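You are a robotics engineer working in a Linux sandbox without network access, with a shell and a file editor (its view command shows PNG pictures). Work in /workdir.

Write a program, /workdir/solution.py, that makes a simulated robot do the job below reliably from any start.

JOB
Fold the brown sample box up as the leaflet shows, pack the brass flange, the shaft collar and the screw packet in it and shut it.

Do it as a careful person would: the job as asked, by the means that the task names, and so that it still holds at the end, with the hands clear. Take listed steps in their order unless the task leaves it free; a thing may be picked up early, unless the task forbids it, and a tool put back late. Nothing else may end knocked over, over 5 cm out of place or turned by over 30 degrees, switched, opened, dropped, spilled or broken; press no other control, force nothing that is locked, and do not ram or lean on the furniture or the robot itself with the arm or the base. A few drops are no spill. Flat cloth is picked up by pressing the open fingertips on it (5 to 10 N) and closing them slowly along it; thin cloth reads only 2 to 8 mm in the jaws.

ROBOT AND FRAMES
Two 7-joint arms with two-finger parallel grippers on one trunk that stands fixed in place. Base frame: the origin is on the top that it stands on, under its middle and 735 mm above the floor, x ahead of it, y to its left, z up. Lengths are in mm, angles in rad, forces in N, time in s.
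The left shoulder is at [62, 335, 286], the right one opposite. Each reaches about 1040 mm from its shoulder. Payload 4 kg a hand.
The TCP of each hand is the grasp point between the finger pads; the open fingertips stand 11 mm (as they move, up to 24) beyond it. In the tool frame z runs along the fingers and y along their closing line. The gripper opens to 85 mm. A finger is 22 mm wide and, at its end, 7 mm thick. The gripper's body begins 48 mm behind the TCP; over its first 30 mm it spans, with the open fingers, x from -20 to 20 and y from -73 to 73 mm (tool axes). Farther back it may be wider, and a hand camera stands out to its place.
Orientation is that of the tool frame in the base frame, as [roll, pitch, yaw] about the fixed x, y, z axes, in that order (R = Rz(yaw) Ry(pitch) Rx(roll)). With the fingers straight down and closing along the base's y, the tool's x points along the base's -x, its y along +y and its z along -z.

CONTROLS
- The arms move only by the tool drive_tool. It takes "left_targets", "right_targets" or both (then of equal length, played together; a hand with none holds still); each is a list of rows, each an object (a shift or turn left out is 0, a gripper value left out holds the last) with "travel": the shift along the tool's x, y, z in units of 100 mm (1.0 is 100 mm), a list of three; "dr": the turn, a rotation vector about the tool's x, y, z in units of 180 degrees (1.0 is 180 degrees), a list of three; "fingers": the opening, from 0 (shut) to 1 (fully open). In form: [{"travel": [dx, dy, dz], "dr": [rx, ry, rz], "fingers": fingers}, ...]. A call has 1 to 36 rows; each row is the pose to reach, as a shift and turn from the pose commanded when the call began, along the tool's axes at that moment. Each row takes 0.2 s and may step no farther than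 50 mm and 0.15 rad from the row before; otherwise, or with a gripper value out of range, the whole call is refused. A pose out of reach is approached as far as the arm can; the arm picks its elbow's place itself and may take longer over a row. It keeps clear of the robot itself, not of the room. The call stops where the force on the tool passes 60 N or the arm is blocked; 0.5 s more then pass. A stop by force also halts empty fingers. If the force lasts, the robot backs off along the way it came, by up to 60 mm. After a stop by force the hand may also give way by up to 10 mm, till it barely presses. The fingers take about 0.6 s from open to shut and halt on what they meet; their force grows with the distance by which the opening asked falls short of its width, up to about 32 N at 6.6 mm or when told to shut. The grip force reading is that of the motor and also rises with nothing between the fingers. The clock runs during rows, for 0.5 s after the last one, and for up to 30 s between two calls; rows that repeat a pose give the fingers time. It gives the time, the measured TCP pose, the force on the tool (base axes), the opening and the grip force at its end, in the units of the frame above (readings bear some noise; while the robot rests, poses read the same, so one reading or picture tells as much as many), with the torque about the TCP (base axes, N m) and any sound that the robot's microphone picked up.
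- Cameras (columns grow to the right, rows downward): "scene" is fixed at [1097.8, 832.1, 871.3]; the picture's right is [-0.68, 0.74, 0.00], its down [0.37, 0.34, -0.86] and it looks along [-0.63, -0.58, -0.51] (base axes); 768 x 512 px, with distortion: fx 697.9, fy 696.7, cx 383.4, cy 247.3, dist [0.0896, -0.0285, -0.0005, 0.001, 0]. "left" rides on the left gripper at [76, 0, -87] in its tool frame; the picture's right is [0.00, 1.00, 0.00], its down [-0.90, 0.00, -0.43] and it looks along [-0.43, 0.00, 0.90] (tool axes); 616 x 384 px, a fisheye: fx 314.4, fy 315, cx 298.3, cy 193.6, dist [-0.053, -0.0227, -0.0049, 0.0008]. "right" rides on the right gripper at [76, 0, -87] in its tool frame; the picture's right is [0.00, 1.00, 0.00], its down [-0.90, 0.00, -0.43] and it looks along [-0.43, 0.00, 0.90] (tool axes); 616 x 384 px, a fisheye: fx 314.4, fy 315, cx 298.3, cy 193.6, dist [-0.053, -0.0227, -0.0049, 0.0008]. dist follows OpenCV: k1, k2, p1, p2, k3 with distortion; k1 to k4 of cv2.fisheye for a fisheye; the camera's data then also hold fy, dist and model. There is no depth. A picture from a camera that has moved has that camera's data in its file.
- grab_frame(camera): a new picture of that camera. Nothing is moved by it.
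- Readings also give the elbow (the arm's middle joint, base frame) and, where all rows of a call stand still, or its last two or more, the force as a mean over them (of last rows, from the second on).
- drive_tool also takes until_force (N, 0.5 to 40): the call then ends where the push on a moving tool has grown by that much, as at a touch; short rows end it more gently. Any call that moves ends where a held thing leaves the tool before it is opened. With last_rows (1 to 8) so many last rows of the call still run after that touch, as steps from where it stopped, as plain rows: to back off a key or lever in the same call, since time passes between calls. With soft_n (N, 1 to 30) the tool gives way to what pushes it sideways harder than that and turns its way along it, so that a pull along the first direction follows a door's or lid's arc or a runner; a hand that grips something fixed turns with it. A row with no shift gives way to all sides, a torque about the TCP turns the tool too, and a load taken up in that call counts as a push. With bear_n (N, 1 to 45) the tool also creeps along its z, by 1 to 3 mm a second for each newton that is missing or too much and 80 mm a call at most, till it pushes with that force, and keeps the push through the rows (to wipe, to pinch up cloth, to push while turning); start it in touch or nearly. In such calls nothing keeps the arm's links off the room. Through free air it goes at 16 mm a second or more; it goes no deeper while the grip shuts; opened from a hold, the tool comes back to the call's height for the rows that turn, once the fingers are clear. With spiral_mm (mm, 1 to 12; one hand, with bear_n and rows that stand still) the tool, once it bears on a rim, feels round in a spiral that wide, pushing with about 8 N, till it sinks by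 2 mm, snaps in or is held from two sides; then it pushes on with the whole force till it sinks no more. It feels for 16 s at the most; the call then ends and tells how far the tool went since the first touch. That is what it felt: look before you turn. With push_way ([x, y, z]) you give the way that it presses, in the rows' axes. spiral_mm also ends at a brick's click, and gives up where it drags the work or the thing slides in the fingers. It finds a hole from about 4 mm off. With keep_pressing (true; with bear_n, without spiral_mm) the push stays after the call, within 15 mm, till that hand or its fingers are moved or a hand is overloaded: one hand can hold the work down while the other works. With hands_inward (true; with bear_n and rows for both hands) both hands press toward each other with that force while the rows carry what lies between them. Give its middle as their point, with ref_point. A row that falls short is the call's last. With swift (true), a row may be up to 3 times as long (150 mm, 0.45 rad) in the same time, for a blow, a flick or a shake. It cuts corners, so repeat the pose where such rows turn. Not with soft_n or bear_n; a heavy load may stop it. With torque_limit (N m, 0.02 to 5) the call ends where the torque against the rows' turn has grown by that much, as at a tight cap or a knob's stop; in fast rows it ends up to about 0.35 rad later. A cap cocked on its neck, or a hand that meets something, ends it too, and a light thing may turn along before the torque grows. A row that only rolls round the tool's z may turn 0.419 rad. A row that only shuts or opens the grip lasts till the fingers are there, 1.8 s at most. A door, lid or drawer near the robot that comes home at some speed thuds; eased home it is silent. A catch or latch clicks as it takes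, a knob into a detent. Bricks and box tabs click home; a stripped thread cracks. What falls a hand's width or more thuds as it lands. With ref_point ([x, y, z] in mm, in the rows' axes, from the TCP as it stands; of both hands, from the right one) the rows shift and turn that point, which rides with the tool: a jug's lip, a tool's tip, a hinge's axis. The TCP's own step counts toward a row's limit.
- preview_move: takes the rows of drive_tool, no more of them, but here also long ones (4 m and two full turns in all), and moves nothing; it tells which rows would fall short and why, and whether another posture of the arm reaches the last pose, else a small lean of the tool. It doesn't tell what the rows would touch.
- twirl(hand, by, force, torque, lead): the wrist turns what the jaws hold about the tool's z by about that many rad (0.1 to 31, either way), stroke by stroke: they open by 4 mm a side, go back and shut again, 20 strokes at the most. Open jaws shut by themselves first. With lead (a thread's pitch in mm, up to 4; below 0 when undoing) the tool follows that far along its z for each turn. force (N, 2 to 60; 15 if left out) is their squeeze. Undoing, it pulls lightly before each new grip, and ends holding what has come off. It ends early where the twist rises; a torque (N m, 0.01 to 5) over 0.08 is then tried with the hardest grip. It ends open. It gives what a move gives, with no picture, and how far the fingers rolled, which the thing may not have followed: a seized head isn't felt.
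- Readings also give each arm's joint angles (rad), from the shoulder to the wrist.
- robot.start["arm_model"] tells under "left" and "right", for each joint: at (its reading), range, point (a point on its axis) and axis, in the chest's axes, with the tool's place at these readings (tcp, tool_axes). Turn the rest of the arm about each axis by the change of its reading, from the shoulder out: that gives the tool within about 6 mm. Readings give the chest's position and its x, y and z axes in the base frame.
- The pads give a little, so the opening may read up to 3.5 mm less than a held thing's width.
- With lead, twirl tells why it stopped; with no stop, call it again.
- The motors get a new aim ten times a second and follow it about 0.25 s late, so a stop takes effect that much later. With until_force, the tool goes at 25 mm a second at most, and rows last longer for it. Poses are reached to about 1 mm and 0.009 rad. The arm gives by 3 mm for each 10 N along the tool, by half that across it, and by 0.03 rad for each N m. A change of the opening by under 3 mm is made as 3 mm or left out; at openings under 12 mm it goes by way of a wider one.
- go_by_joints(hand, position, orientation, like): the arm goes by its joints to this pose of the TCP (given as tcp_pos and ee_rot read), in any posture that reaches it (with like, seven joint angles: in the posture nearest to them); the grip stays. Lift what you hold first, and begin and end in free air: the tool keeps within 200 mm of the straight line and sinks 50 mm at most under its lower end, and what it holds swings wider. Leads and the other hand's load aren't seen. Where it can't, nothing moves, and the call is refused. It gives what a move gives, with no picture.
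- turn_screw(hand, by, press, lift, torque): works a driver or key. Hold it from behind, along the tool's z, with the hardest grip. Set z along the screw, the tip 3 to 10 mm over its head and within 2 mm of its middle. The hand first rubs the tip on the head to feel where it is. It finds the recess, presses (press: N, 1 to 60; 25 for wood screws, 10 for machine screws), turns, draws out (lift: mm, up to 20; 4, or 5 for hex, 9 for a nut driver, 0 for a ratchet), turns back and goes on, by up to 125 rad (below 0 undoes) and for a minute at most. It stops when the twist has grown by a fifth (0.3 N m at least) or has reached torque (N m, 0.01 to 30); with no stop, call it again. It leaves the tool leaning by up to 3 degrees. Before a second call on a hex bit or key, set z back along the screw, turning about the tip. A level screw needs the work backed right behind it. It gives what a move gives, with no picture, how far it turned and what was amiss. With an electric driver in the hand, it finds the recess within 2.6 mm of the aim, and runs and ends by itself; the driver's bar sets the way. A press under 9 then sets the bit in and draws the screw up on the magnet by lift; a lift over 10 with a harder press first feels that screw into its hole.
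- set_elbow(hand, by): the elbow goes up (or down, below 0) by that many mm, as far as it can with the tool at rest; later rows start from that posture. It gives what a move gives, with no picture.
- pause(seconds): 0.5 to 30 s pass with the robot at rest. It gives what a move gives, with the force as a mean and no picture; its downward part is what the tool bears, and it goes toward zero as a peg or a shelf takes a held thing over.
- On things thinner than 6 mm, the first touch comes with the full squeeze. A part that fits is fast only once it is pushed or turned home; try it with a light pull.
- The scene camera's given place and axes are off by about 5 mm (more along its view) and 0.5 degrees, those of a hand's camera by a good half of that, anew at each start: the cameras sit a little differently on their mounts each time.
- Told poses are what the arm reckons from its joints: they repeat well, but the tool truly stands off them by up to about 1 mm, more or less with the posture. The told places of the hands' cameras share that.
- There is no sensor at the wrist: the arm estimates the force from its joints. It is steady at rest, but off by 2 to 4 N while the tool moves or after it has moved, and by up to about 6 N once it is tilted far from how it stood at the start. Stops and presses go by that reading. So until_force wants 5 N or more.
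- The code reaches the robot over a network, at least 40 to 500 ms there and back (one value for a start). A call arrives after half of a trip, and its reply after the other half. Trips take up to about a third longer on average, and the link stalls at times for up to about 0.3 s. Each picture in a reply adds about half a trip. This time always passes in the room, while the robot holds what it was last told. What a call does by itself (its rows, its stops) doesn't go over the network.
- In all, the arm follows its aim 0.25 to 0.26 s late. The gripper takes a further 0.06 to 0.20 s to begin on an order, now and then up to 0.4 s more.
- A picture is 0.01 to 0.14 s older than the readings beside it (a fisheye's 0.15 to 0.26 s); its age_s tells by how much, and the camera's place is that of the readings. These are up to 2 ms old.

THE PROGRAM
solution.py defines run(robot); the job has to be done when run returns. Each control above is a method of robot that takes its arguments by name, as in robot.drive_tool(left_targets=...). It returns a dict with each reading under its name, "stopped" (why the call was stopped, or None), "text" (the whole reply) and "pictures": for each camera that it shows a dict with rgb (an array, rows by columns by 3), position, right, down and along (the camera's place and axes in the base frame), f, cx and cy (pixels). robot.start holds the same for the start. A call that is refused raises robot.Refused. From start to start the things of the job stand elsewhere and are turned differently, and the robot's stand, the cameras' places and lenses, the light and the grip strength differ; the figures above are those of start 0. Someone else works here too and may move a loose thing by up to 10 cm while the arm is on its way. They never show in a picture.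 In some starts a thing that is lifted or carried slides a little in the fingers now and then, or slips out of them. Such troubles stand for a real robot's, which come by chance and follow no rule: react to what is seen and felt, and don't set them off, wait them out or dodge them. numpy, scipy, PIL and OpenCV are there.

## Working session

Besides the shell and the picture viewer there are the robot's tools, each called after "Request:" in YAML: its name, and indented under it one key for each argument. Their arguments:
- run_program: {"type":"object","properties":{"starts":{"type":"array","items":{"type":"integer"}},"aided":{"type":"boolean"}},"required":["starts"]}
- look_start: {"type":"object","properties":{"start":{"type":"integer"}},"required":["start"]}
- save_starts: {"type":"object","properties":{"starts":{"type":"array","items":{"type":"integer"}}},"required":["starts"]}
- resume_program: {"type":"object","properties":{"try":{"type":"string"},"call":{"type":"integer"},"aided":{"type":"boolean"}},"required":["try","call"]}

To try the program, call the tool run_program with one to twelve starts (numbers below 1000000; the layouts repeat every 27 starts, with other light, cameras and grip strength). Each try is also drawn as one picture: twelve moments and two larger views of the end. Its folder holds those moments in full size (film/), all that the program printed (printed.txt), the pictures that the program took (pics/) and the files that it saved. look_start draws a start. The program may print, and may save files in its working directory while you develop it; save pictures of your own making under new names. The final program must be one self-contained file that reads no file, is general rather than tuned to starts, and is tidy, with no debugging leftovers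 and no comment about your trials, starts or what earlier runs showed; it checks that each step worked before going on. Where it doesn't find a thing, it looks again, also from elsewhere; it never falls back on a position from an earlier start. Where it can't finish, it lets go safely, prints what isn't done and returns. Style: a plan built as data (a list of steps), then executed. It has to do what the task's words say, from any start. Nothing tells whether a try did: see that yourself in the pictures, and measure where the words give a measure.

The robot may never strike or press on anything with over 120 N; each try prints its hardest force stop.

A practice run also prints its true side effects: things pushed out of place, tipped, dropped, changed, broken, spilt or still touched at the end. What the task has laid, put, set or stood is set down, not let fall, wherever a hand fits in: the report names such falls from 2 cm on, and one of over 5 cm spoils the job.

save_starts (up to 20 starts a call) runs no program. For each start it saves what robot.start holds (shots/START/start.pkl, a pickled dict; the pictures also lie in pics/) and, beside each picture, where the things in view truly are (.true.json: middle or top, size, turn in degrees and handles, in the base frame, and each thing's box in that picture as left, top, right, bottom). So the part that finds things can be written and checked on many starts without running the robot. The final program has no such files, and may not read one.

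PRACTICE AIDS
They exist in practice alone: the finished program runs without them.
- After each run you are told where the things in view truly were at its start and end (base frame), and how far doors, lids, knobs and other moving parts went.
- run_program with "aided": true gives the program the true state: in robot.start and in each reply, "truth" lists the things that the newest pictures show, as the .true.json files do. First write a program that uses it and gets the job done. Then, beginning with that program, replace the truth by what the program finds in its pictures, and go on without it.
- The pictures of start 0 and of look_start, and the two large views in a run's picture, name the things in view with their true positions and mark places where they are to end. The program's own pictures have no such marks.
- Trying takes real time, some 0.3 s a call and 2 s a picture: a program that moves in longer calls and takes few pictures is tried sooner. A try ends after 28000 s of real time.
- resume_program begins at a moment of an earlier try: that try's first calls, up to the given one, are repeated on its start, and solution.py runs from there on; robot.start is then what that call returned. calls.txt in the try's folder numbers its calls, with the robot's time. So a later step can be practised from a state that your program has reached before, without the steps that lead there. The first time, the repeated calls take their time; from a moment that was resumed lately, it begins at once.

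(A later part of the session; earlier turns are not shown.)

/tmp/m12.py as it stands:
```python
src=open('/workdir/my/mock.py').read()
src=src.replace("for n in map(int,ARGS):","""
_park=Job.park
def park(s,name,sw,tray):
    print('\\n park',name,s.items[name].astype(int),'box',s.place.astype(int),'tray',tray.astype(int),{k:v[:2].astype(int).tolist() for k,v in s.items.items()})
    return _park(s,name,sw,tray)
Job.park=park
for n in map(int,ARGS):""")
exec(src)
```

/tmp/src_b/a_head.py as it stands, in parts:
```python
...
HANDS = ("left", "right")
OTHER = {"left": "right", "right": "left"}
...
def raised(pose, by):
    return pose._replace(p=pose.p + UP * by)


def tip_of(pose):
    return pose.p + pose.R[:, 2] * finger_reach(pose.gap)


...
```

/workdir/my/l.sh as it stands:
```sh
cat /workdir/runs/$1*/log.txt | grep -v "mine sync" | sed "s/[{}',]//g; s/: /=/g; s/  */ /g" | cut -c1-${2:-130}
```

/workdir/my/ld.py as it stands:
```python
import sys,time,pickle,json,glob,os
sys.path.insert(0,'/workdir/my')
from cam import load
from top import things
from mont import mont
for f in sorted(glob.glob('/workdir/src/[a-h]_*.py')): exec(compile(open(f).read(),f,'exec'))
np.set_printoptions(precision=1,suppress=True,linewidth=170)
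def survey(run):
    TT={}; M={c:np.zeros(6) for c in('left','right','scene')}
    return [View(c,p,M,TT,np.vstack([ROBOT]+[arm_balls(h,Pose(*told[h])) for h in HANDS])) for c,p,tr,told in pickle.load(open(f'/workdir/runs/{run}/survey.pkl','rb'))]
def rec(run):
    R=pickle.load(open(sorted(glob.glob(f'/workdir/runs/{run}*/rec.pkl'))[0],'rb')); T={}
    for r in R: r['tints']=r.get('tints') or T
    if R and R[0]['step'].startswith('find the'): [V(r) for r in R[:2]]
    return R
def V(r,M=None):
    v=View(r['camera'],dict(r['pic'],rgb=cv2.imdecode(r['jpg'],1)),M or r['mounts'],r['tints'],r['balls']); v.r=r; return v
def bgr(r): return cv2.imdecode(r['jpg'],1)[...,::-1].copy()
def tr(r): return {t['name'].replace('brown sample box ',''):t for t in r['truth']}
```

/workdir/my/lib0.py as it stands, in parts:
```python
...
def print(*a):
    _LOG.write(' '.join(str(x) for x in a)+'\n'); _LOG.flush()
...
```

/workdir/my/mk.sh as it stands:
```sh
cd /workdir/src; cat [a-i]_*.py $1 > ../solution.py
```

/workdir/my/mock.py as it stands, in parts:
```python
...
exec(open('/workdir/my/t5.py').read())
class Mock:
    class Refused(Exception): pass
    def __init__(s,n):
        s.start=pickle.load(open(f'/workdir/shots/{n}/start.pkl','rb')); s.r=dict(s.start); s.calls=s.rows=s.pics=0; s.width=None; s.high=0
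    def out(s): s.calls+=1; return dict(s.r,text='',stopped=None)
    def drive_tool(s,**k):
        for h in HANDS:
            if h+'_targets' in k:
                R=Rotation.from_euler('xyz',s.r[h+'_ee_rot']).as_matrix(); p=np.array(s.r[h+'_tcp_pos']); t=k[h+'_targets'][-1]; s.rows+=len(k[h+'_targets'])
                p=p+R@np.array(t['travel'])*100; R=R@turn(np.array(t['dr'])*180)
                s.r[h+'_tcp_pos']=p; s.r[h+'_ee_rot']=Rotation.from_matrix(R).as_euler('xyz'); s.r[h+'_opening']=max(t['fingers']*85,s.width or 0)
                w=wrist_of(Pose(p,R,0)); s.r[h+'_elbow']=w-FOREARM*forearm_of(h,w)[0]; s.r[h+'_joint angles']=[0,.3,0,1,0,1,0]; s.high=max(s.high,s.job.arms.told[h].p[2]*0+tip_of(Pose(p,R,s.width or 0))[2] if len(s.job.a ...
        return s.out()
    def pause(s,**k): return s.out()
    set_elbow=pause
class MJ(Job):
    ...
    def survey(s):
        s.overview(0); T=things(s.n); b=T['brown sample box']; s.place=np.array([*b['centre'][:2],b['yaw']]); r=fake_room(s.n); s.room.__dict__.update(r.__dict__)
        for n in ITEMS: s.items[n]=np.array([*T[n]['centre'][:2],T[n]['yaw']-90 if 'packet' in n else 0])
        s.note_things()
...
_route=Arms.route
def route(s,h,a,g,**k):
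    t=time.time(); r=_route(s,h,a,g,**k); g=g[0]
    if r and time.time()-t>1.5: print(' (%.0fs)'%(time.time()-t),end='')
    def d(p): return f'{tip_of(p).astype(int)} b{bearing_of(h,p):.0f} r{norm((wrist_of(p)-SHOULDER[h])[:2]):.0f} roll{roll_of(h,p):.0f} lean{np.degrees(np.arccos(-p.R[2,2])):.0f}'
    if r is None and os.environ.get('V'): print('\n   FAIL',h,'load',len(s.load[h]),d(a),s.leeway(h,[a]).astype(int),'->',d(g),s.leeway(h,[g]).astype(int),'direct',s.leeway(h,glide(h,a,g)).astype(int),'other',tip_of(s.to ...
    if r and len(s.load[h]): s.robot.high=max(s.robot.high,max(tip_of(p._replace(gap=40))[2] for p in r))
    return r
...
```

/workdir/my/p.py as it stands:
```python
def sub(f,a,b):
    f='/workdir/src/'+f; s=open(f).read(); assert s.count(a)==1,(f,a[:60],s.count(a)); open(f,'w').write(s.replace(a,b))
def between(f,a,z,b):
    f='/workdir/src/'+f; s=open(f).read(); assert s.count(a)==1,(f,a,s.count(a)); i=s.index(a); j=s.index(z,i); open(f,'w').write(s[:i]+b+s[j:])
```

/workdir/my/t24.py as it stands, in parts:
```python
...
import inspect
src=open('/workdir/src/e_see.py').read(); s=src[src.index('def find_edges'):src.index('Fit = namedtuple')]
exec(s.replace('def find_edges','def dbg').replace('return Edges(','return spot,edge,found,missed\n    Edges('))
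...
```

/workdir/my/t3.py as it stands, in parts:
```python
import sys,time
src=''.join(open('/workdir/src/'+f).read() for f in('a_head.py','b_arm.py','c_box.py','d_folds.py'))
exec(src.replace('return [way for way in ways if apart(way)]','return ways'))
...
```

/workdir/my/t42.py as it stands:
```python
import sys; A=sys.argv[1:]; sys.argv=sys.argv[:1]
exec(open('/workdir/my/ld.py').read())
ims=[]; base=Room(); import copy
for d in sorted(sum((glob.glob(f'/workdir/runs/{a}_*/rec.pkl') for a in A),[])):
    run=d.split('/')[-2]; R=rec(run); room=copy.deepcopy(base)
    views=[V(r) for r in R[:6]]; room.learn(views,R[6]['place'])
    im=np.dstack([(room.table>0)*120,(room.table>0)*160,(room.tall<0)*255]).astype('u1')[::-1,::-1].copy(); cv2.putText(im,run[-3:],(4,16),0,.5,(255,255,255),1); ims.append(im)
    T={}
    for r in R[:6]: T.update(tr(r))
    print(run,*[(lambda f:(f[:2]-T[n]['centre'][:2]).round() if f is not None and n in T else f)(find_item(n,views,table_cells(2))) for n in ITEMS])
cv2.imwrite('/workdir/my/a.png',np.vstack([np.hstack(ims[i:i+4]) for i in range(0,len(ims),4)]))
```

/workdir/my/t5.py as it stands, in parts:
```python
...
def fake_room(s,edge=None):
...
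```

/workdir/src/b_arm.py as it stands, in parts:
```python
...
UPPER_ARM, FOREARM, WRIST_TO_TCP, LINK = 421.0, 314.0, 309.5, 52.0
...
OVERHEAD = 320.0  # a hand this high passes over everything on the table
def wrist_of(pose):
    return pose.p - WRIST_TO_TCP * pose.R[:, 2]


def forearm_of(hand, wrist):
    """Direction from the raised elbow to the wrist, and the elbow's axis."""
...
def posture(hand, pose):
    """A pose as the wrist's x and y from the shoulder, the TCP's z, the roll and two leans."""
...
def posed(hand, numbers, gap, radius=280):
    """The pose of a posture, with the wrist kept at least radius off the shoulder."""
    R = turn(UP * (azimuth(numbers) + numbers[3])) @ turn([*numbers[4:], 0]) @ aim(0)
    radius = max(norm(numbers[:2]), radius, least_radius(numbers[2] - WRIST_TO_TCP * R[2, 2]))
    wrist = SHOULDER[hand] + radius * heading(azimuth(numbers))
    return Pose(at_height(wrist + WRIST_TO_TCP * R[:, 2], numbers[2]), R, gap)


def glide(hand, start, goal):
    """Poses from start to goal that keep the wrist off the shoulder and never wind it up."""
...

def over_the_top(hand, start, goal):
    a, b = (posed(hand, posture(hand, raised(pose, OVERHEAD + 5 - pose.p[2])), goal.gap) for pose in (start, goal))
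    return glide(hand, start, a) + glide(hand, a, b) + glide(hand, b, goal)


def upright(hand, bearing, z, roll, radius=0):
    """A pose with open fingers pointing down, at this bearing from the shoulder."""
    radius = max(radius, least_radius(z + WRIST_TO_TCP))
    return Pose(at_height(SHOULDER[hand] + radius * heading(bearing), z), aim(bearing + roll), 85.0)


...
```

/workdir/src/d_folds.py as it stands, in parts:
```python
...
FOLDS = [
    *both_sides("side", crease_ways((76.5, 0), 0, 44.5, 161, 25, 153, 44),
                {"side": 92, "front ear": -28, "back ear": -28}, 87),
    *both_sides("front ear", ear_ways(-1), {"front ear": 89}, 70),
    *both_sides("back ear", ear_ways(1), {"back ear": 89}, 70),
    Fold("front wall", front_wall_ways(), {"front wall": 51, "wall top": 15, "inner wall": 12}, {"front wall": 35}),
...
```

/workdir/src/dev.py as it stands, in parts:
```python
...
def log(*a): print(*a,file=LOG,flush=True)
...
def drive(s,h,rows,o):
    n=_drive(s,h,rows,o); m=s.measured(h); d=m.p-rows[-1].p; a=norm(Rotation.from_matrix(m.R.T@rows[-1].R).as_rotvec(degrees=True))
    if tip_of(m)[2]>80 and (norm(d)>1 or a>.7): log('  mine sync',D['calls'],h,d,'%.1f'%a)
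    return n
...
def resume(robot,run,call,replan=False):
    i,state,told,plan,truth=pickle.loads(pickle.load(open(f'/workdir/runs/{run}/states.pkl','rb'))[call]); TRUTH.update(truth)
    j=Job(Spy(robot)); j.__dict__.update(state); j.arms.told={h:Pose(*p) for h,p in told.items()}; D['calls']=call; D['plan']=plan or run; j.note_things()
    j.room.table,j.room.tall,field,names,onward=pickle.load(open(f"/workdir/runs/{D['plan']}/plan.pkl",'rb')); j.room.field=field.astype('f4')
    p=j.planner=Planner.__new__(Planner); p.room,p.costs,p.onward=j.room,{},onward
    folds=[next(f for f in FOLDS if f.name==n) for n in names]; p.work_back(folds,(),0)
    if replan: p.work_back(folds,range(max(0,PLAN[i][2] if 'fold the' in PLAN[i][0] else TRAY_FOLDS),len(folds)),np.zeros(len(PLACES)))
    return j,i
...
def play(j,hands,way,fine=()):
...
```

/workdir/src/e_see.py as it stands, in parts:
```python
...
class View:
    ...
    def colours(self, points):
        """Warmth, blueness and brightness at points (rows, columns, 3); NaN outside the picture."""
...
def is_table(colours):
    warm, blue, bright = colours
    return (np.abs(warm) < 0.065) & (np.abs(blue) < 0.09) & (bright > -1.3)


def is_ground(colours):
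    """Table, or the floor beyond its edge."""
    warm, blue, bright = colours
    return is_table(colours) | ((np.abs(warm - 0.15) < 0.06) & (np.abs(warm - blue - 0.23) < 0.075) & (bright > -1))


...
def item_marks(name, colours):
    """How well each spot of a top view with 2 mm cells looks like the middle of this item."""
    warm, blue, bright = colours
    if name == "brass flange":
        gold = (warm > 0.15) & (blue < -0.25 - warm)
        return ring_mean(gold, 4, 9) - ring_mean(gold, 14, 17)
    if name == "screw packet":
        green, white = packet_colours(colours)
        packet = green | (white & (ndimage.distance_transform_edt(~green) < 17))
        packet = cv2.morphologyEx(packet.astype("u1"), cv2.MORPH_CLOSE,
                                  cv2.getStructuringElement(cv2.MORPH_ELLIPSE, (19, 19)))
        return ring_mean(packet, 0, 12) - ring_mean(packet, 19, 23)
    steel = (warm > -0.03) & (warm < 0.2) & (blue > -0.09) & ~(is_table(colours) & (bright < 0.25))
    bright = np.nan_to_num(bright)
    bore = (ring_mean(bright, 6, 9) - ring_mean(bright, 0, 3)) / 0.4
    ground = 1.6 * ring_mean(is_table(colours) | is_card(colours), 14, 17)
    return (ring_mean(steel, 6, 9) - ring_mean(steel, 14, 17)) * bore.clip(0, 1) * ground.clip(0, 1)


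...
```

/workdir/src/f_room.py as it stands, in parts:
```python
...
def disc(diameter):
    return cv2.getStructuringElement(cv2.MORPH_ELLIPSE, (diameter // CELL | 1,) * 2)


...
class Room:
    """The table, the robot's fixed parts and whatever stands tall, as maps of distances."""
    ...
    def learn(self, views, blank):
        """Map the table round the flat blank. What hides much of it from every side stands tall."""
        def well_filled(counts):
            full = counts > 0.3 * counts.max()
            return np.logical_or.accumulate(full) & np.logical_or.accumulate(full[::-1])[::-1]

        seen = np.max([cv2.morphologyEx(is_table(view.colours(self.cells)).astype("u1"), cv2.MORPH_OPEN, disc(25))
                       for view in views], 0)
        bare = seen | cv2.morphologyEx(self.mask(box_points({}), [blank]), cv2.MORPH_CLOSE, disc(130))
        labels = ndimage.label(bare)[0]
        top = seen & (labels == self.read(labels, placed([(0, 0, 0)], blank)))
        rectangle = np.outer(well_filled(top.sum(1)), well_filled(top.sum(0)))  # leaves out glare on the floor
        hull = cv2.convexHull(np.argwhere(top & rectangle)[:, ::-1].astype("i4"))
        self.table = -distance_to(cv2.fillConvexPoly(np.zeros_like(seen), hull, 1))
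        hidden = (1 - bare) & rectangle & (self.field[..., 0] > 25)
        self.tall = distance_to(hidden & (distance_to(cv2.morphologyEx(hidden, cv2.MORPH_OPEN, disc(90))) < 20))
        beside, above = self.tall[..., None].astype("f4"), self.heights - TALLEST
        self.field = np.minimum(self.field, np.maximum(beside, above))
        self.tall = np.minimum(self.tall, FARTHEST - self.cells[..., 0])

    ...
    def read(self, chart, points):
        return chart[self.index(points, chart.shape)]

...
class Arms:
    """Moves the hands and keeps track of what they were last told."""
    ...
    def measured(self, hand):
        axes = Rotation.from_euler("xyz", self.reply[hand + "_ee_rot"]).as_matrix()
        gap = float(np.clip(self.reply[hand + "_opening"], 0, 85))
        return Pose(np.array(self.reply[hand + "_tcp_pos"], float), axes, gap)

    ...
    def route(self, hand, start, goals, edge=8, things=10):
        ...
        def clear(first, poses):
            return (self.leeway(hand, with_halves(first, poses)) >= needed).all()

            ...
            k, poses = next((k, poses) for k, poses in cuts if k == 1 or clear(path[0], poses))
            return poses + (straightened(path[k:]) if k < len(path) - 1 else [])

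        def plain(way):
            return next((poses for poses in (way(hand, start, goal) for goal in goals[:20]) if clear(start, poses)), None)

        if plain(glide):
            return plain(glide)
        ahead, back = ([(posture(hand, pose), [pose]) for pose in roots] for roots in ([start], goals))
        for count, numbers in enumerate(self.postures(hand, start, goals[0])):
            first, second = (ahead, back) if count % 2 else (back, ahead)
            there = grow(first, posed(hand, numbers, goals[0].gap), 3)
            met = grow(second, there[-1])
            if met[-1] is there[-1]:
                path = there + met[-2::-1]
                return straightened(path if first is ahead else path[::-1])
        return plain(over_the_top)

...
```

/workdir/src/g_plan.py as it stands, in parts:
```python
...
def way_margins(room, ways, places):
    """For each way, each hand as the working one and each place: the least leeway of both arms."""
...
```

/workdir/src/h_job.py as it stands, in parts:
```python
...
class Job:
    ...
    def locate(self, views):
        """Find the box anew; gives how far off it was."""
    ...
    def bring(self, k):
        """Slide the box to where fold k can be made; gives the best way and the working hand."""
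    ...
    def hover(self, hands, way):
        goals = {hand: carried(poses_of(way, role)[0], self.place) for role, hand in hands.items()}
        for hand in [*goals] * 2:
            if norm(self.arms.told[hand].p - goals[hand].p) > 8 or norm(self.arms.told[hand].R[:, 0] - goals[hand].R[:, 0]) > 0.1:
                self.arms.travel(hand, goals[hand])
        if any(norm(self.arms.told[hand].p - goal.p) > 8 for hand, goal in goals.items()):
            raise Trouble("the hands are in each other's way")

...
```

View /workdir/my/a.png

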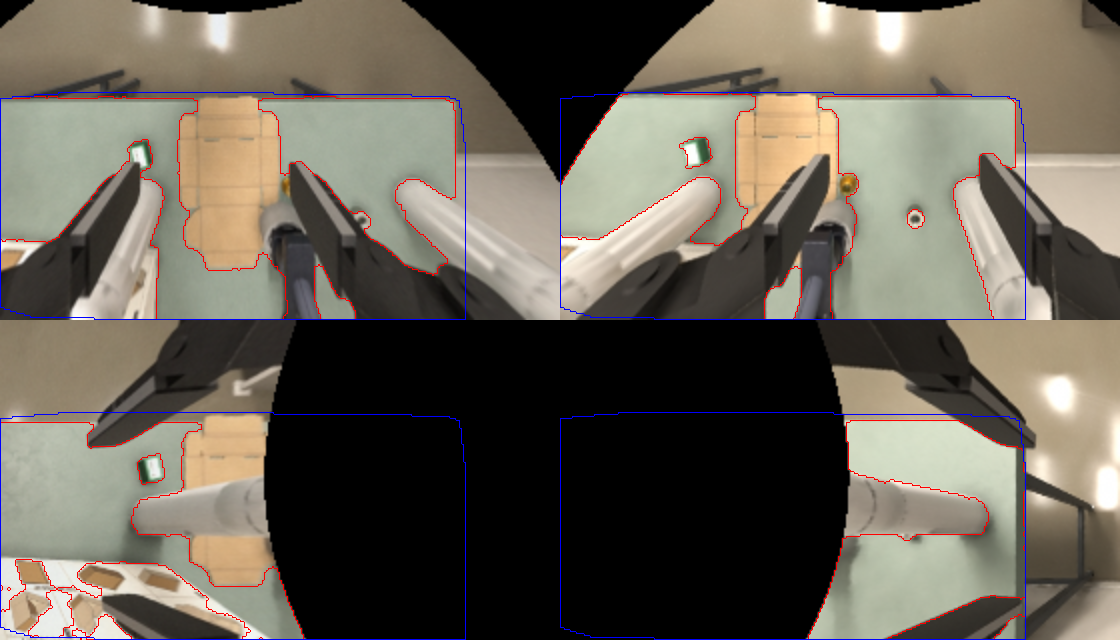

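```bash
cd /workdir; cat > /tmp/e.py <<'EOF'
exec(open('/workdir/my/p.py').read())
sub('f_room.py','''        seen = np.max([cv2.morphologyEx(is_table(view.colours(self.cells)).astype("u1"), cv2.MORPH_OPEN, disc(25))
                       for view in views], 0)
''','''        tops = [view.colours(self.cells) for view in views]
        seen = np.max([cv2.morphologyEx(is_plain_table(top).astype("u1"), cv2.MORPH_OPEN, disc(25)) for top in tops], 0)
''')
sub('e_see.py','''def is_ground(colours):''','''def is_plain_table(colours):
    """Table that is too dark to be paper or steel."""
    return is_table(colours) & (colours[2] < 0.24)


def is_ground(colours):''')
sub('e_see.py','''~(is_table(colours) & (bright < 0.25))''','''~is_plain_table(colours)''')
EOF
python /tmp/e.py; python my/t42.py 082 086 077 | awk '{print}' | grep -E "None|\[ ?-?[0-9]{2}|[0-9]{2}\.\]"
```

```text
Traceback (most recent call last):
  File "/workdir/my/t42.py", line 6, in <module>
    views=[V(r) for r in R[:6]]; room.learn(views,R[6]['place'])
                                 ~~~~~~~~~~^^^^^^^^^^^^^^^^^^^^^
  File "/workdir/src/f_room.py", line 43, in learn
    bare = seen | cv2.morphologyEx(self.mask(box_points({}), [blank]), cv2.MORPH_CLOSE, disc(130))
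                                   ~~~~~~~~~^^^^^^^^^^^^^^^^^^^^^^^^^
  File "/workdir/src/f_room.py", line 66, in mask
    mask[self.index(placed(points, places), mask.shape)] = 1
                    ~~~~~~^^^^^^^^^^^^^^^^
  File "/workdir/src/a_head.py", line 69, in placed
    yaw = place[..., 2]
          ~~~~~^^^^^^^^
IndexError: index 2 is out of bounds for axis 0 with size 1
```

```bash
cd /workdir; sed -i "s/    views=\[V(r) for r in R\[:6\]\]; room.learn(views,R\[6\]\['place'\])/    views=[V(r) for r in R[:6]]; pl=next((r['place'] for r in R if r['place'] is not None),None)\n    if pl is None: continue\n    room.learn(views,pl)/; s/^cv2.imwrite.*/while len(ims)%6: ims.append(0*ims[0])\ncv2.imwrite('\/workdir\/my\/a.png',cv2.resize(np.vstack([np.hstack(ims[i:i+6]) for i in range(0,len(ims),6)]),None,fx=.7,fy=.7))/" my/t42.py; python my/t42.py 082 086 077 | grep -E "None|\[ ?-?[0-9]{2}|[0-9]{2}\.\]"
```

```text
(no output)
```

View /workdir/my/a.png

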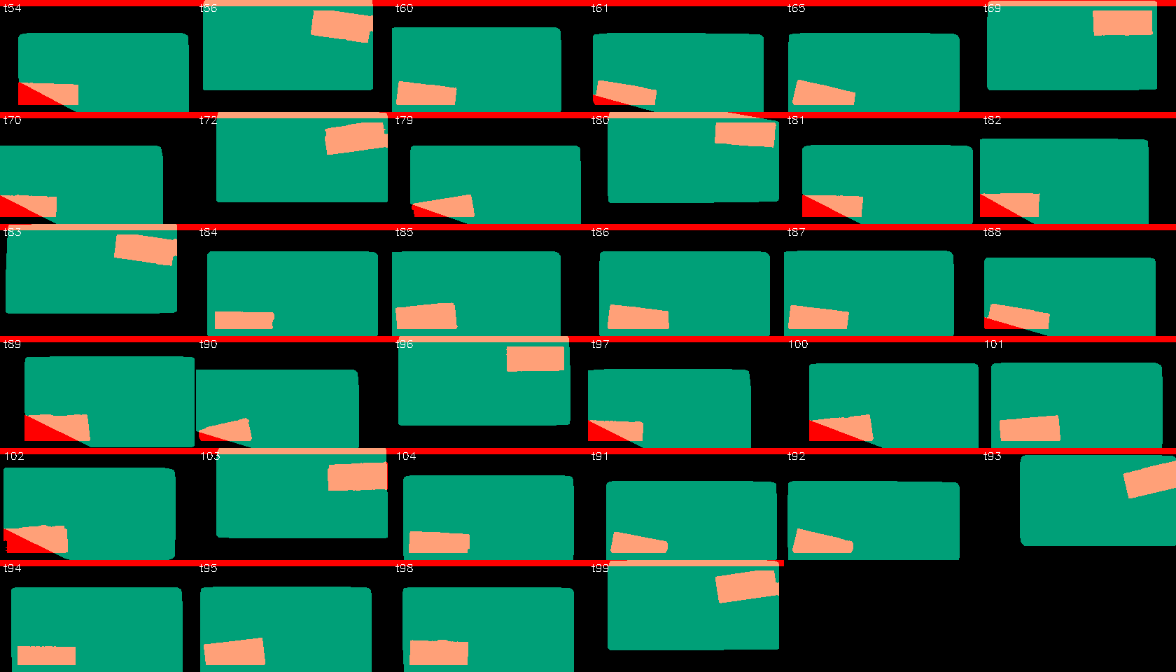

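```bash
cd /workdir; python - <<'EOF'
s=open('/workdir/my/mock.py').read()
s=s.replace("r=fake_room(s.n); s.room.__dict__.update(r.__dict__)","r=real_room(s.n); s.room.__dict__.update(r.__dict__)")
s=s.replace("class Mock:","""def real_room(n):
    for d in sorted(glob.glob('/workdir/runs/0[789]*_start*/rec.pkl'))[::-1]:
        run=d.split('/')[-2]
        if int(run.split('start')[1])%27!=n or not open(d.replace('rec.pkl','log.txt')).read().startswith('unfold'): continue
        R=rec(run)
        if len(R)<7 or R[6]['place'] is None: continue
        room=Room(); room.learn([V(r) for r in R[:6]],R[6]['place']); return room
    print('(fake)',end=''); return fake_room(n)
class Mock:""")
open('/workdir/my/mock.py','w').write(s)
EOF
rm -f /tmp/plan*.pkl; V=1 timeout 560 python /tmp/m12.py 12
```

```text
12:
 park brass flange [186 -14   0] box [  57 -186  -88] tray [260 -60 160] {'brass flange': [186, -14], 'shaft collar': [81, -37], 'screw packet': [23, -464]}
 <fla l lean0 [310 180]>
 park shaft collar [ 81 -37   0] box [  57 -186  -88] tray [260 -60 160] {'brass flange': [310, 180], 'shaft collar': [81, -37], 'screw packet': [23, -464]}
 <col l lean20 [410 140]> drag [163 106] (2s) drag [107  70] drag [52 34] slide [260 -60 160] !! fold the inner wall the tabs have not clicked home | high 25 189 1491 53 63s
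```

```bash
cd /workdir; sed -i "s/return dict(s.r,text='',stopped=None)/return dict(s.r,text='heard: click',stopped=None)/" my/mock.py; V=1 timeout 560 python /tmp/m12.py 12 | tail -n +6
```

```text
 park screw packet [  23 -464 -168] box [260 -60 160] tray [260 -60 160] {'brass flange': [292, -89], 'shaft collar': [214, -61], 'screw packet': [23, -464]}
 <pac r lean30 [ 130 -600]> <pac r lean0 box>
   FAIL right load 8 [ 130 -600   53] b-75 r279 roll15 lean0 [ 44  40 270 269 541] -> [268 -37  53] b55 r359 roll15 lean0 [ 77 127 215   6 112] direct [  44 -127  145    4  112] other [332 230 133] 6.8sTraceback (most recent call last):
  File "/tmp/m12.py", line 9, in <module>
    exec(src)
    ~~~~^^^^^
  File "<string>", line 71, in <module>
  File "/workdir/src/h_job.py", line 462, in pack
    if off_slot() > 12 and self.put_in(name):
                           ~~~~~~~~~~~^^^^^^
  File "/workdir/src/h_job.py", line 483, in put_in
    self.transfer(name, *min(options, key=lambda option: option[0])[1:], target, CARD)
    ~~~~~~~~~~~~~^^^^^^^^^^^^^^^^^^^^^^^^^^^^^^^^^^^^^^^^^^^^^^^^^^^^^^^^^^^^^^^^^^^^^
  File "<string>", line 47, in transfer
  File "/workdir/src/h_job.py", line 339, in transfer
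    self.lift_in(hand, down)
    ~~~~~~~~~~~~^^^^^^^^^^^^
  File "/workdir/src/h_job.py", line 322, in lift_in
    high = [ends[0], *arms.way_to(hand, *ends, things=0)]
                      ~~~~~~~~~~~^^^^^^^^^^^^^^^^^^^^^^^
  File "/workdir/src/f_room.py", line 245, in way_to
    route = self.route(hand, start if len(self.load[hand]) else self.told[hand], [goal], -200, things)
TypeError: route() takes 4 positional arguments but 6 were given
```

```bash
cd /workdir; sed -i "s/^def route(s,h,a,g,\*\*k):/def route(s,h,a,g,*x,**k):/; s/r=_route(s,h,a,g,\*\*k)/r=_route(s,h,a,g,*x,**k)/" my/mock.py; sed -i "s/,'other',tip_of/,'top',s.leeway(h,over_the_top(h,a,g)).astype(int),[int(s.leeway(h,[p])[1]) for p in over_the_top(h,a,g)],'other',tip_of/" my/mock.py;  V=1 timeout 560 python /tmp/m12.py 12 | tail -n +7
```

```text
 <pac r lean30 [ 130 -600]> <pac r lean0 box>
   FAIL right load 8 [ 130 -600   53] b-75 r279 roll15 lean0 [ 44  40 270 269 541] -> [268 -37  53] b55 r359 roll15 lean0 [ 77 127 215   6 112] direct [  44 -127  145    4  112] top [ 14 -16  75   6 112] [41, 40, 41, 44, 41, 42, 72, 44, 26, 25, 25, 25, 25, 25, 19, 4, -6, -11, -16, -16, -11, -1, 14, 34, 59, 89, 114, 131, 134, 141, 146, 130, 119, 126, 127] other [332 230 133] 11.2s

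   FAIL right load 8 [ 130 -600   53] b-75 r279 roll15 lean0 [ 44  40 270 269 581] -> [268 -37  53] b55 r359 roll15 lean0 [ 77 127 215   6 309] direct [  44 -127  145    4  309] top [ 14 -16  75   6 292] [41, 40, 41, 44, 41, 42, 72, 44, 26, 25, 25, 25, 25, 25, 19, 4, -6, -11, -16, -16, -11, -1, 14, 34, 59, 89, 114, 131, 134, 141, 146, 130, 119, 126, 127] other [347 531 309] 8.8s
 !! pack the screw packet no free way for the right hand | high 62 220 1678 66 63s
```

```bash
cd /workdir; cat > /tmp/e.py <<'EOF'
exec(open('/workdir/my/p.py').read())
between('b_arm.py','def over_the_top','def upright','''def over_the_top(hand, start, goal, rolled=0):
    """Up, across with the hand rolled by that much, and down."""
    tops = (posture(hand, raised(pose, OVERHEAD + 5 - pose.p[2])) for pose in (start, goal))
    a, b = (posed(hand, top + (0, 0, 0, rolled, 0, 0), goal.gap) for top in tops)
    return glide(hand, start, a) + glide(hand, a, b) + glide(hand, b, goal)


''')
between('f_room.py','''        def plain(way):''','''        ahead, back = (''','''        def first_clear(ways):
            return next((poses for poses in ways if clear(start, poses)), None)

        straight = first_clear(glide(hand, start, goal) for goal in goals[:20])
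        if straight:
            return straight
''')
sub('f_room.py','''        return plain(over_the_top)''','''        return first_clear(over_the_top(hand, start, *end) for end in product(goals[:20], (0, 50, -50, 90, -90)))''')
EOF
python /tmp/e.py; V=1 timeout 560 python /tmp/m12.py 12 | tail -n +7; cat > src/x2.py <<'EOF'
@saving
def run(robot):
    j,i=resume(robot,'086_start99',340); A=j.arms
    way,w=j.bring(9); hands={'work':w,'hold':OTHER[w]}; j.hover(hands,way); j.locate([j.view(h) for h in HANDS]); j.hover(hands,way)
    log(way_margins(j.room,FOLDS[9].ways,j.place[None])[...,0].T)
    for ww in FOLDS[9].ways: log(tip_of(ww[0].poses[-1]),ww[0].poses[-1].R[:,0],ww[0].poses[-1].R[:,2],ww[1].poses[-1].R[:,2])
    play(j,hands,way[:6],fine=(3,5))
EOF
sh my/mk.sh "dev.py x2.py"
```

```text
 <pac r lean30 [ 130 -600]> <pac r lean0 box> (10s) (13s)@[ 129 -599   18]@[268 -37  55] slide [ 260  160 -180] | high 303 308 2356 92 64s
```

Request:
resume_program:
  try: "086_start99"
  call: 340
  aided: true

```text
start 99: the program ran to its end; ended at 788 s after 63 calls; force stops 0; side effects: sample box lid is still touched; sample box left dust is still touched; picture: runs/088_start99/film.png
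truly, at the start (base frame, mm): brown sample box middle [167.0, -32.0, 2.0], turned -94.0 degrees; brass flange middle [112.0, 118.0, 9.0], turned 113.0 degrees; brown sample box inside top [169.0, -32.0, 3.0], turned -94.0 degrees; shaft collar middle [292.0, 191.0, 9.0], turned -118.0 degrees; screw packet middle [99.0, -224.0, 9.0], turned -67.0 degrees; leaflet middle [361.0, -432.0, 133.0], turned -82.0 degrees; brown sample box right lid wing middle [326.0, -132.0, 2.0], turned to 0.0 degrees (shut 90.0, open 0.0); brown sample box lid flap middle [404.0, -49.0, 2.0], turned to 0.0 degrees (shut 90.0, open 0.0); brown sample box lid middle [330.0, -44.0, 2.0], turned to -0.0 degrees (shut 90.0, open 0.0); brown sample box right back ear middle [243.0, -137.0, 2.0], turned to 0.0 degrees (shut 90.0, open 0.0); brown sample box left lid wing middle [339.0, 44.0, 2.0], turned to 0.0 degrees (shut 90.0, open 0.0); brown sample box back wall middle [251.0, -38.0, 2.0], turned to -0.0 degrees (shut 90.0, open 0.0); brown sample box left back ear middle [258.0, 60.0, 2.0], turned to 0.0 degrees (shut 90.0, open 0.0); brown sample box right side middle [160.0, -131.0, 2.0], turned to -0.0 degrees (shut 90.0, open 0.0); brown sample box left side middle [174.0, 67.0, 2.0], turned to -0.0 degrees (shut 90.0, open 0.0)
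truly, at the end (base frame, mm): brown sample box middle [262.0, 63.0, 2.0], turned 18.0 degrees; brass flange middle [216.0, 66.0, 12.0], turned -33.0 degrees; brown sample box inside top [261.0, 65.0, 3.0], turned 18.0 degrees; shaft collar middle [296.0, 91.0, 12.0], turned -160.0 degrees; screw packet middle [269.0, 40.0, 12.0], turned -162.0 degrees; brown sample box left lid wing middle [128.0, 194.0, 6.0], turned to 17.0 degrees (shut 90.0, open 0.0); brown sample box lid middle [212.0, 219.0, 1.0], turned to 0.2 degrees (shut 90.0, open 0.0); brown sample box back wall middle [236.0, 143.0, 1.0], turned to -0.2 degrees (shut 90.0, open 0.0); brown sample box right lid wing middle [280.0, 243.0, 18.0], turned to 91.3 degrees (shut 90.0, open 0.0); brown sample box right back ear middle [292.0, 135.0, 23.0], turned to 86.4 degrees (shut 90.0, open 0.0); brown sample box left back ear middle [196.0, 104.0, 23.0], turned to 87.9 degrees (shut 90.0, open 0.0); brown sample box lid flap middle [190.0, 290.0, 2.0], turned to 0.3 degrees (shut 90.0, open 0.0); brown sample box right side middle [334.0, 86.0, 24.0], turned to 91.4 degrees (shut 90.0, open 0.0); brown sample box left side middle [189.0, 40.0, 24.0], turned to 91.6 degrees (shut 90.0, open 0.0); brown sample box inner wall middle [278.0, 11.0, 24.0], turned to 85.6 degrees (shut 90.0, open 0.0); brown sample box right front ear middle [325.0, 22.0, 23.0], turned to 89.6 degrees (shut 90.0, open 0.0)
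truly, parts that move: brown sample box right lid wing turns from 90 (shut) to 0 (open) degrees: 0 at the start, 0 to 166.6 on the way, 91.3 at the end; brown sample box lid flap turns from 90 (shut) to 0 (open) degrees: 0 at the start, 0 to 0.3 on the way, 0.3 at the end; brown sample box lid turns from 90 (shut) to 0 (open) degrees: -0 at the start, -0.1 to 0.2 on the way, 0.2 at the end; brown sample box right back ear turns from 90 (shut) to 0 (open) degrees: 0 at the start, -60.3 to 167.7 on the way, 86.4 at the end; brown sample box left lid wing turns from 90 (shut) to 0 (open) degrees: 0 at the start, 0 to 17 on the way, 17 at the end; brown sample box back wall turns from 90 (shut) to 0 (open) degrees: -0 at the start, -1.2 to 0.4 on the way, -0.2 at the end; brown sample box left back ear turns from 90 (shut) to 0 (open) degrees: 0 at the start, -57.1 to 167.7 on the way, 87.9 at the end; brown sample box right side turns from 90 (shut) to 0 (open) degrees: -0 at the start, -0 to 155 on the way, 91.4 at the end
```

```bash
cd /workdir; sh my/l.sh 088 140
```

```text
 way 340 1 right margin 27
 loc 345 v1 [255.8 62.4 18.9] err [-0.2 -0.6 -0.1] moved 1.2 250/2/0.26
[[ -93.4 -93.4 -93.4 -24.8 -24.8 -24.8 -161.4 -161.4 -161.4]
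 [ -9.8 26.1 28.3 19.6 19.6 19.6 -39.1 -39.1 -39.1]]
[ 16.5 212. 10. ] [-0. 1. -0.] [-0.3 -0. -1. ] [ 0. 0. -1.]
[ 16.5 132. 10. ] [-0. -1. 0.] [-0.3 -0. -1. ] [ 0. 0. -1.]
[ 38.5 172. 11.2] [ 1. 0. -0.3] [-0.3 -0. -1. ] [ 0. 0. -1.]
[ 16.5 212. 12.5] [-0. 1. 0.2] [-0.3 0.2 -0.9] [ 0. 0.2 -1. ]
[ 16.5 132. 12.5] [-0. -1. -0.2] [-0.3 0.2 -0.9] [ 0. 0.2 -1. ]
[ 38.5 172. 12.7] [ 1. 0.1 -0.3] [-0.3 0.2 -0.9] [ 0. 0.2 -1. ]
[ 16.5 212. 12.5] [-0. 1. -0.2] [-0.3 -0.2 -0.9] [ 0. -0.2 -1. ]
[ 16.5 132. 12.5] [-0. -1. 0.2] [-0.3 -0.2 -0.9] [ 0. -0.2 -1. ]
[ 38.5 172. 12.7] [ 1. -0.1 -0.3] [-0.3 -0.2 -0.9] [ 0. -0.2 -1. ]
 pressed [ 16.6 131.8 2.6] [1.2 1.8 38.2] 
#349 s1w v2 [-129 172 0] F [ -5 -14 44] o0 llw=1 lbe=88 ls=92 lfe=90 rlw=91 rbe=86 rs=91 rfe=90 fw=89 wt=94 iw=86 |=[256 63 19]
#351 s2w v3 [-124 175 0] F [-17 -10 46] o0 
#353 s3w v4 [-122 176 0] F [-16 -6 38] o0 
#355 s3w v5 [-120 177 0] F [-14 -4 34] o0 
#357 s3w v6 [-120 177 0] F [-14 -2 28] o0 
#359 s3w v7 [-120 177 0] F [-14 -1 23] o0 
#361 s3w v8 [-120 177 0] F [-13 1 18] o0 
#363 s3w v9 [-120 177 0] F [-14 3 12] o0 
#365 s3w v10 [-120 177 0] F [ 7 1 15] o0 
#367 s3w v11 [-120 177 0] F [ 7 -4 30] o0 
#369 s3w v12 [-120 177 0] F [ 6 -6 35] o0 
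#371 s3w v13 [-120 177 0] F [ 6 -7 39] o0 
#373 s4w v14 [-120 177 0] F [-12 -8 42] o0 
#375 s5w v15 [-120 177 0] F [-14 -7 37] o0 
#377 s5w v16 [-120 177 0] F [-14 -6 33] o0 
#379 s5w v17 [-120 177 0] F [-14 -4 28] o0 
#381 s5w v18 [-120 177 0] F [-13 -1 22] o0 
#383 s5w v19 [-120 177 0] F [-14 0 17] o0 
#385 s5w v20 [-120 177 0] F [-13 2 11] o0 
#387 s5w v21 [-120 177 0] F [-14 4 6] o0 
#389 s5w v22 [-119 176 1] F [-14 6 2] o0 llw=2 |=[257 63 19]
#391 s5w v23 [-118 176 3] F [-15 5 2] o0 llw=4 |=[258 63 19]
#393 s5w v24 [-117 176 4] F [-17 5 1] o0 llw=7 |=[259 63 19]
#395 s5w v25 [-115 176 6] F [-18 4 1] o0 llw=10
#397 s5w v26 [-114 176 8] F [-19 4 2] o0 llw=12 |=[260 63 19]
#399 s5w v27 [-112 177 8] F [-21 4 2] o0 llw=13 |=[261 63 18]
#401 s5w v28 [-110 177 9] F [-24 2 2] o0 llw=15
#403 s5w v29 [-108 177 11] F [-25 3 3] o0 llw=17 |=[262 63 18]
```

```bash
cd /workdir; grep "mine sync" runs/088*/log.txt; for d in runs/086_*; do echo $(basename $d) $(grep "mine sync" $d/log.txt | sed 's/  mine sync//' | tr -s ' ' | awk '{printf "%s;",$0}' | cut -c1-330); done
```

```text
086_start100 9 left [1.2 0.6 1. ] 0.4; 13 left [-2.4 -0.4 2.1] 0.3; 15 right [-0.9 0.5 -0.7] 0.1; 19 right [ 1.8 -0.6 -0.1] 0.3; 21 left [ 1.8 -1.4 3. ] 0.3; 24 left [0.4 0.9 0.8] 0.2; 25 right [-1.3 -1.3 -0.5] 0.3; 28 right [ 1.7 0.2 -2.8] 0.3; 29 right [-1. -1.2 0.4] 0.2; 30 left [ 0.1 -0.8 -2.3] 0.4; 33 left [-1.8 -0.2 -0.8] 0.4; 34 righ
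086_start101 1 left [-0.3 0.2 1. ] 0.1; 2 left [-0.1 -0.1 -1. ] 0.1; 3 left [-0.8 -0.2 0.7] 0.6; 5 right [ 0.4 -0.1 1.1] 0.2; 6 right [-0.8 0.2 -1.1] 0.3; 7 right [ 0.8 -0.3 0.5] 0.4; 13 left [-0.7 -0.6 -0.8] 0.2; 15 right [ 0.6 -1.2 1. ] 0.3; 17 left [ 0.8 0.7 -0.1] 0.4; 19 right [ 0.9 0.2 -1.3] 0.4; 21 left [-1.6 1. 0.7] 0.2; 24 left [-0.
086_start102 11 right [-0.2 1. 0.2] 0.3; 13 left [-1.1 0. -1.1] 0.3; 15 right [ 0.5 -1. -3.1] 0.3; 17 left [-0.8 -1. 0.4] 0.2; 21 left [1. 0.3 1.2] 0.2; 25 right [ 2.2 -0.5 0.4] 0.3; 28 right [-1.1 -0.4 -0.9] 0.2; 31 left [-0.7 -2.6 -0.5] 0.3; 32 right [-0.3 0.8 0.6] 0.2; 34 right [ 0.9 -0.6 0.1] 0.2; 45 right [-1.4 0.8 -0.6] 0.4; 58 right
086_start103 14 right [-1.1 0.7 0.2] 0.2; 18 right [ 1. -1.9 -0.1] 0.2; 26 right [ 0.5 0.3 -0.8] 0.3; 30 right [-1. -1.4 0.6] 0.5; 45 right [ 0.7 1.2 -1.5] 0.3; 51 left [ 0.9 0.6 -4.7] 0.4; 54 right [1. 0.3 0.1] 0.5; 56 right [-1.5 -0.7 -0.9] 0.3; 72 right [ 0.8 0.1 -12.3] 0.5; 75 left [1.2 0.6 0.4] 0.4; 78 left [ 0.6 -0.7 0.9] 0.2; 86 left
086_start104 9 left [ 0.1 -1. -0.4] 0.4; 11 right [-2.8 -0. -0.4] 0.4; 13 left [ 1.3 1.7 -2.4] 0.1; 15 right [-1.4 0.8 -0.9] 0.3; 17 left [-1.1 0.1 0.6] 0.4; 19 right [ 1.3 0.3 -1.2] 0.4; 24 left [ 0.1 -0.8 -0.6] 0.4; 25 right [ 2.2 -1.5 0.3] 0.3; 31 left [0.8 0.9 0.3] 0.1; 36 right [-0.5 1.5 -1.6] 0.4; 43 right [0.2 0.1 1.1] 0.5; 46 right
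086_start91 2 left [-0.4 1.1 -0.1] 0.3; 5 right [0.2 0.4 0.9] 0.1; 6 right [-0.8 -0.2 -1.1] 0.3; 11 right [-1.5 0.8 0.9] 0.3; 13 left [-0.9 -0.7 0.3] 0.3; 15 right [-0.9 0.3 -2.3] 0.4; 17 left [ 1.6 -0.5 -2. ] 0.8; 19 right [-0.4 -0.6 -0.9] 0.3; 21 left [ 0.5 1.9 -0.1] 0.6; 24 left [ 0.3 -1.2 -0.3] 0.2; 25 right [0.9 0.2 0.6] 0.3; 28 right
086_start92 15 left [ 0.9 -0.6 1. ] 0.4; 17 right [0.8 0.7 0.3] 0.1; 19 left [ 1.7 -0.7 0.2] 0.5; 23 right [-0.6 -0.5 -1. ] 0.4; 26 right [1.2 1.6 0.5] 0.4; 30 right [ 1.1 -1.4 -0.5] 0.4; 35 left [ 1.2 0.4 -0.3] 0.4; 41 right [0.2 1.3 0.1] 0.2; 42 left [1.1 0.2 0.3] 0.4; 61 left [-1. -0.1 -0.3] 0.4; 66 left [ 0. -0.6 -2.9] 0.6; 68 left [ 0
086_start93 12 left [-0.7 -1.3 -0.2] 0.4; 16 left [ 0.6 -1.7 -0.9] 0.4; 18 right [-0.8 -1. 0. ] 0.3; 20 left [ 1.3 -0.2 -1.4] 0.4; 23 left [-0.1 1.6 -1.4] 0.6; 24 right [ 1.9 0.2 -2.3] 0.3; 28 left [ 0.5 -1.7 -1.7] 0.8; 30 left [ 1.8 -0.8 -2.3] 0.7; 31 right [-0.7 0.6 -0.5] 0.0; 35 left [-0.8 -0.5 -0.5] 0.3; 38 left [1.1 0.2 0.2] 0.4; 46 l
086_start94 2 left [-0.8 -0.3 -0.7] 0.2; 4 left [1.2 0.6 1.3] 0.2; 9 left [-1. -0.5 -0.9] 0.7; 13 left [-2.7 -1.4 -4.6] 0.7; 17 left [ 0. 1.3 -1.1] 0.5; 19 right [-0.8 -1. -0.3] 0.2; 21 left [-1.7 1.3 -0.4] 0.4; 25 right [-0.3 0.5 0.9] 0.2; 31 left [-0.7 -1.7 -0.7] 0.2; 32 right [-1.3 -0.4 -0.5] 0.1; 43 left [-0.8 -0.1 -0.6] 0.2; 46 right
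086_start95 13 right [-0.9 1.1 0.5] 0.2; 23 right [-0.6 -0.6 2. ] 0.3; 26 right [ 0.8 -0.2 -0.5] 0.6; 30 right [-0.8 1.5 -1. ] 0.5; 32 right [-0.2 -1.2 -1.2] 0.5; 42 right [-1. 1.2 -0.2] 0.6; 43 right [ 0.2 -0.1 -0.5] 0.7; 45 right [-0.1 -0.3 1. ] 0.5; 56 right [ 0.8 0.1 -0.9] 0.2; 58 right [ 1.9 -0.6 1.3] 0.3; 72 left [-0. 1. 0.] 0.2; 73
086_start98 34 right [-1.3 0.3 0.1] 0.1; 36 right [ 1.4 -0. 0.1] 0.2; 63 left [-1.2 -0.6 -0.3] 0.2; 69 left [ 0.8 -0.5 -3.2] 0.4; 91 left [ 0.8 0.2 -13.1] 0.6; 96 left [ 1.1 -0.3 -0.1] 0.3; 106 right [ 0.9 1. -0.1] 0.2; 110 right [-0.2 -1.5 -0.6] 0.3; 116 right [-0.6 -0.1 0.9] 0.4; 118 left [-1.1 -0.1 0.1] 0.3; 120 left [-0.1 -1.3 0.8] 0.5
086_start99 9 left [-0.7 -0.7 0.4] 0.3; 13 left [-1.3 -0.7 1.2] 0.5; 17 left [ 0.4 -1.1 0.6] 0.4; 21 left [ 1.2 -0.3 0.6] 0.7; 24 left [ 0.9 0.5 -0.8] 0.5; 29 left [-0.9 -0.1 -0.7] 0.3; 61 left [ 0.9 -1. 0.8] 0.4; 64 left [-0.2 1.4 -0.4] 0.6; 72 left [ 1. -1.2 2.5] 0.2; 75 right [-0.5 0. -1. ] 0.2; 79 right [0.4 0. 1.1] 0.2; 80 left [ 2.1
```

```bash
cd /workdir; cat > src/x2.py <<'EOF'
_call=Arms.call
def call(s,c,**k):
    _call(s,c,**k)
    log('   ',D['calls'],c,[x for x in k if 'targ' in x or x=='hand'],*[f"{h[0]} m{tip_of(s.measured(h))} F{np.array(s.reply[h+'_wrist_force']).round()} de{(s.reply[h+'_elbow']-(wrist_of(s.measured(h))-FOREARM*forearm_of(h,wrist_of(s.measured(h)))[0])).round()}" for h in HANDS])
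    log('        told',*[tip_of(s.told[h]) for h in HANDS],[l[:150] for l in s.reply['text'].split('\n') if not re.match(r'(t|left_.*|right_.*|chest.*|pictures.*|truth.*):',l)][:3])
Arms.call=call
@saving
def run(robot):
    j,i=resume(robot,'086_start99',340); A=j.arms
    way,w=j.bring(9); hands={'work':w,'hold':OTHER[w]}; j.hover(hands,way); j.locate([j.view(h) for h in HANDS]); j.hover(hands,way)
    play(j,hands,way[:2],fine=(1,))
EOF
sh my/mk.sh "dev.py x2.py"
```

```text
(no output)
```

Request:
resume_program:
  try: "086_start99"
  call: 340
  aided: true

```text
start 99: the program ran to its end; ended at 760 s after 19 calls; force stops 0; side effects: sample box lid is still touched; picture: runs/089_start99/film.png
truly, at the start (base frame, mm): brown sample box middle [167.0, -32.0, 2.0], turned -94.0 degrees; brass flange middle [112.0, 118.0, 9.0], turned 113.0 degrees; brown sample box inside top [169.0, -32.0, 3.0], turned -94.0 degrees; shaft collar middle [292.0, 191.0, 9.0], turned -118.0 degrees; screw packet middle [99.0, -224.0, 9.0], turned -67.0 degrees; leaflet middle [361.0, -432.0, 133.0], turned -82.0 degrees; brown sample box right lid wing middle [326.0, -132.0, 2.0], turned to 0.0 degrees (shut 90.0, open 0.0); brown sample box lid flap middle [404.0, -49.0, 2.0], turned to 0.0 degrees (shut 90.0, open 0.0); brown sample box lid middle [330.0, -44.0, 2.0], turned to -0.0 degrees (shut 90.0, open 0.0); brown sample box right back ear middle [243.0, -137.0, 2.0], turned to 0.0 degrees (shut 90.0, open 0.0); brown sample box left lid wing middle [339.0, 44.0, 2.0], turned to 0.0 degrees (shut 90.0, open 0.0); brown sample box back wall middle [251.0, -38.0, 2.0], turned to -0.0 degrees (shut 90.0, open 0.0); brown sample box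 left back ear middle [258.0, 60.0, 2.0], turned to 0.0 degrees (shut 90.0, open 0.0); brown sample box right side middle [160.0, -131.0, 2.0], turned to -0.0 degrees (shut 90.0, open 0.0); brown sample box left side middle [174.0, 67.0, 2.0], turned to -0.0 degrees (shut 90.0, open 0.0)
truly, at the end (base frame, mm): brown sample box middle [256.0, 63.0, 2.0], turned 19.0 degrees; brass flange middle [210.0, 65.0, 12.0], turned -32.0 degrees; brown sample box inside top [255.0, 65.0, 3.0], turned 19.0 degrees; shaft collar middle [289.0, 93.0, 12.0], turned -159.0 degrees; screw packet middle [264.0, 40.0, 12.0], turned -161.0 degrees; brown sample box left lid wing middle [118.0, 191.0, 2.0], turned to 0.6 degrees (shut 90.0, open 0.0); brown sample box lid middle [202.0, 218.0, 1.0], turned to 0.2 degrees (shut 90.0, open 0.0); brown sample box back wall middle [228.0, 143.0, 1.0], turned to -0.2 degrees (shut 90.0, open 0.0); brown sample box right lid wing middle [269.0, 244.0, 18.0], turned to 91.4 degrees (shut 90.0, open 0.0); brown sample box right back ear middle [284.0, 136.0, 23.0], turned to 86.4 degrees (shut 90.0, open 0.0); brown sample box left back ear middle [189.0, 103.0, 23.0], turned to 87.9 degrees (shut 90.0, open 0.0); brown sample box lid flap middle [178.0, 288.0, 2.0], turned to 0.3 degrees (shut 90.0, open 0.0); brown sample box right side middle [328.0, 88.0, 24.0], turned to 91.4 degrees (shut 90.0, open 0.0); brown sample box left side middle [184.0, 38.0, 24.0], turned to 91.6 degrees (shut 90.0, open 0.0); brown sample box inner wall middle [274.0, 12.0, 24.0], turned to 85.5 degrees (shut 90.0, open 0.0); brown sample box right front ear middle [320.0, 24.0, 23.0], turned to 89.6 degrees (shut 90.0, open 0.0)
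truly, parts that move: brown sample box right lid wing turns from 90 (shut) to 0 (open) degrees: 0 at the start, 0 to 91.4 on the way, 91.4 at the end; brown sample box lid flap turns from 90 (shut) to 0 (open) degrees: 0 at the start, 0 to 0.3 on the way, 0.3 at the end; brown sample box lid turns from 90 (shut) to 0 (open) degrees: -0 at the start, -0 to 0.2 on the way, 0.2 at the end; brown sample box right back ear turns from 90 (shut) to 0 (open) degrees: 0 at the start, 0 to 86.4 on the way, 86.4 at the end; brown sample box left lid wing turns from 90 (shut) to 0 (open) degrees: 0 at the start, 0 to 0.6 on the way, 0.6 at the end; brown sample box back wall turns from 90 (shut) to 0 (open) degrees: -0 at the start, -0.2 to -0 on the way, -0.2 at the end; brown sample box left back ear turns from 90 (shut) to 0 (open) degrees: 0 at the start, 0 to 87.9 on the way, 87.9 at the end; brown sample box right side turns from 90 (shut) to 0 (open) degrees: -0 at the start, -0 to 91.4 on the way, 91.4 at the end
```

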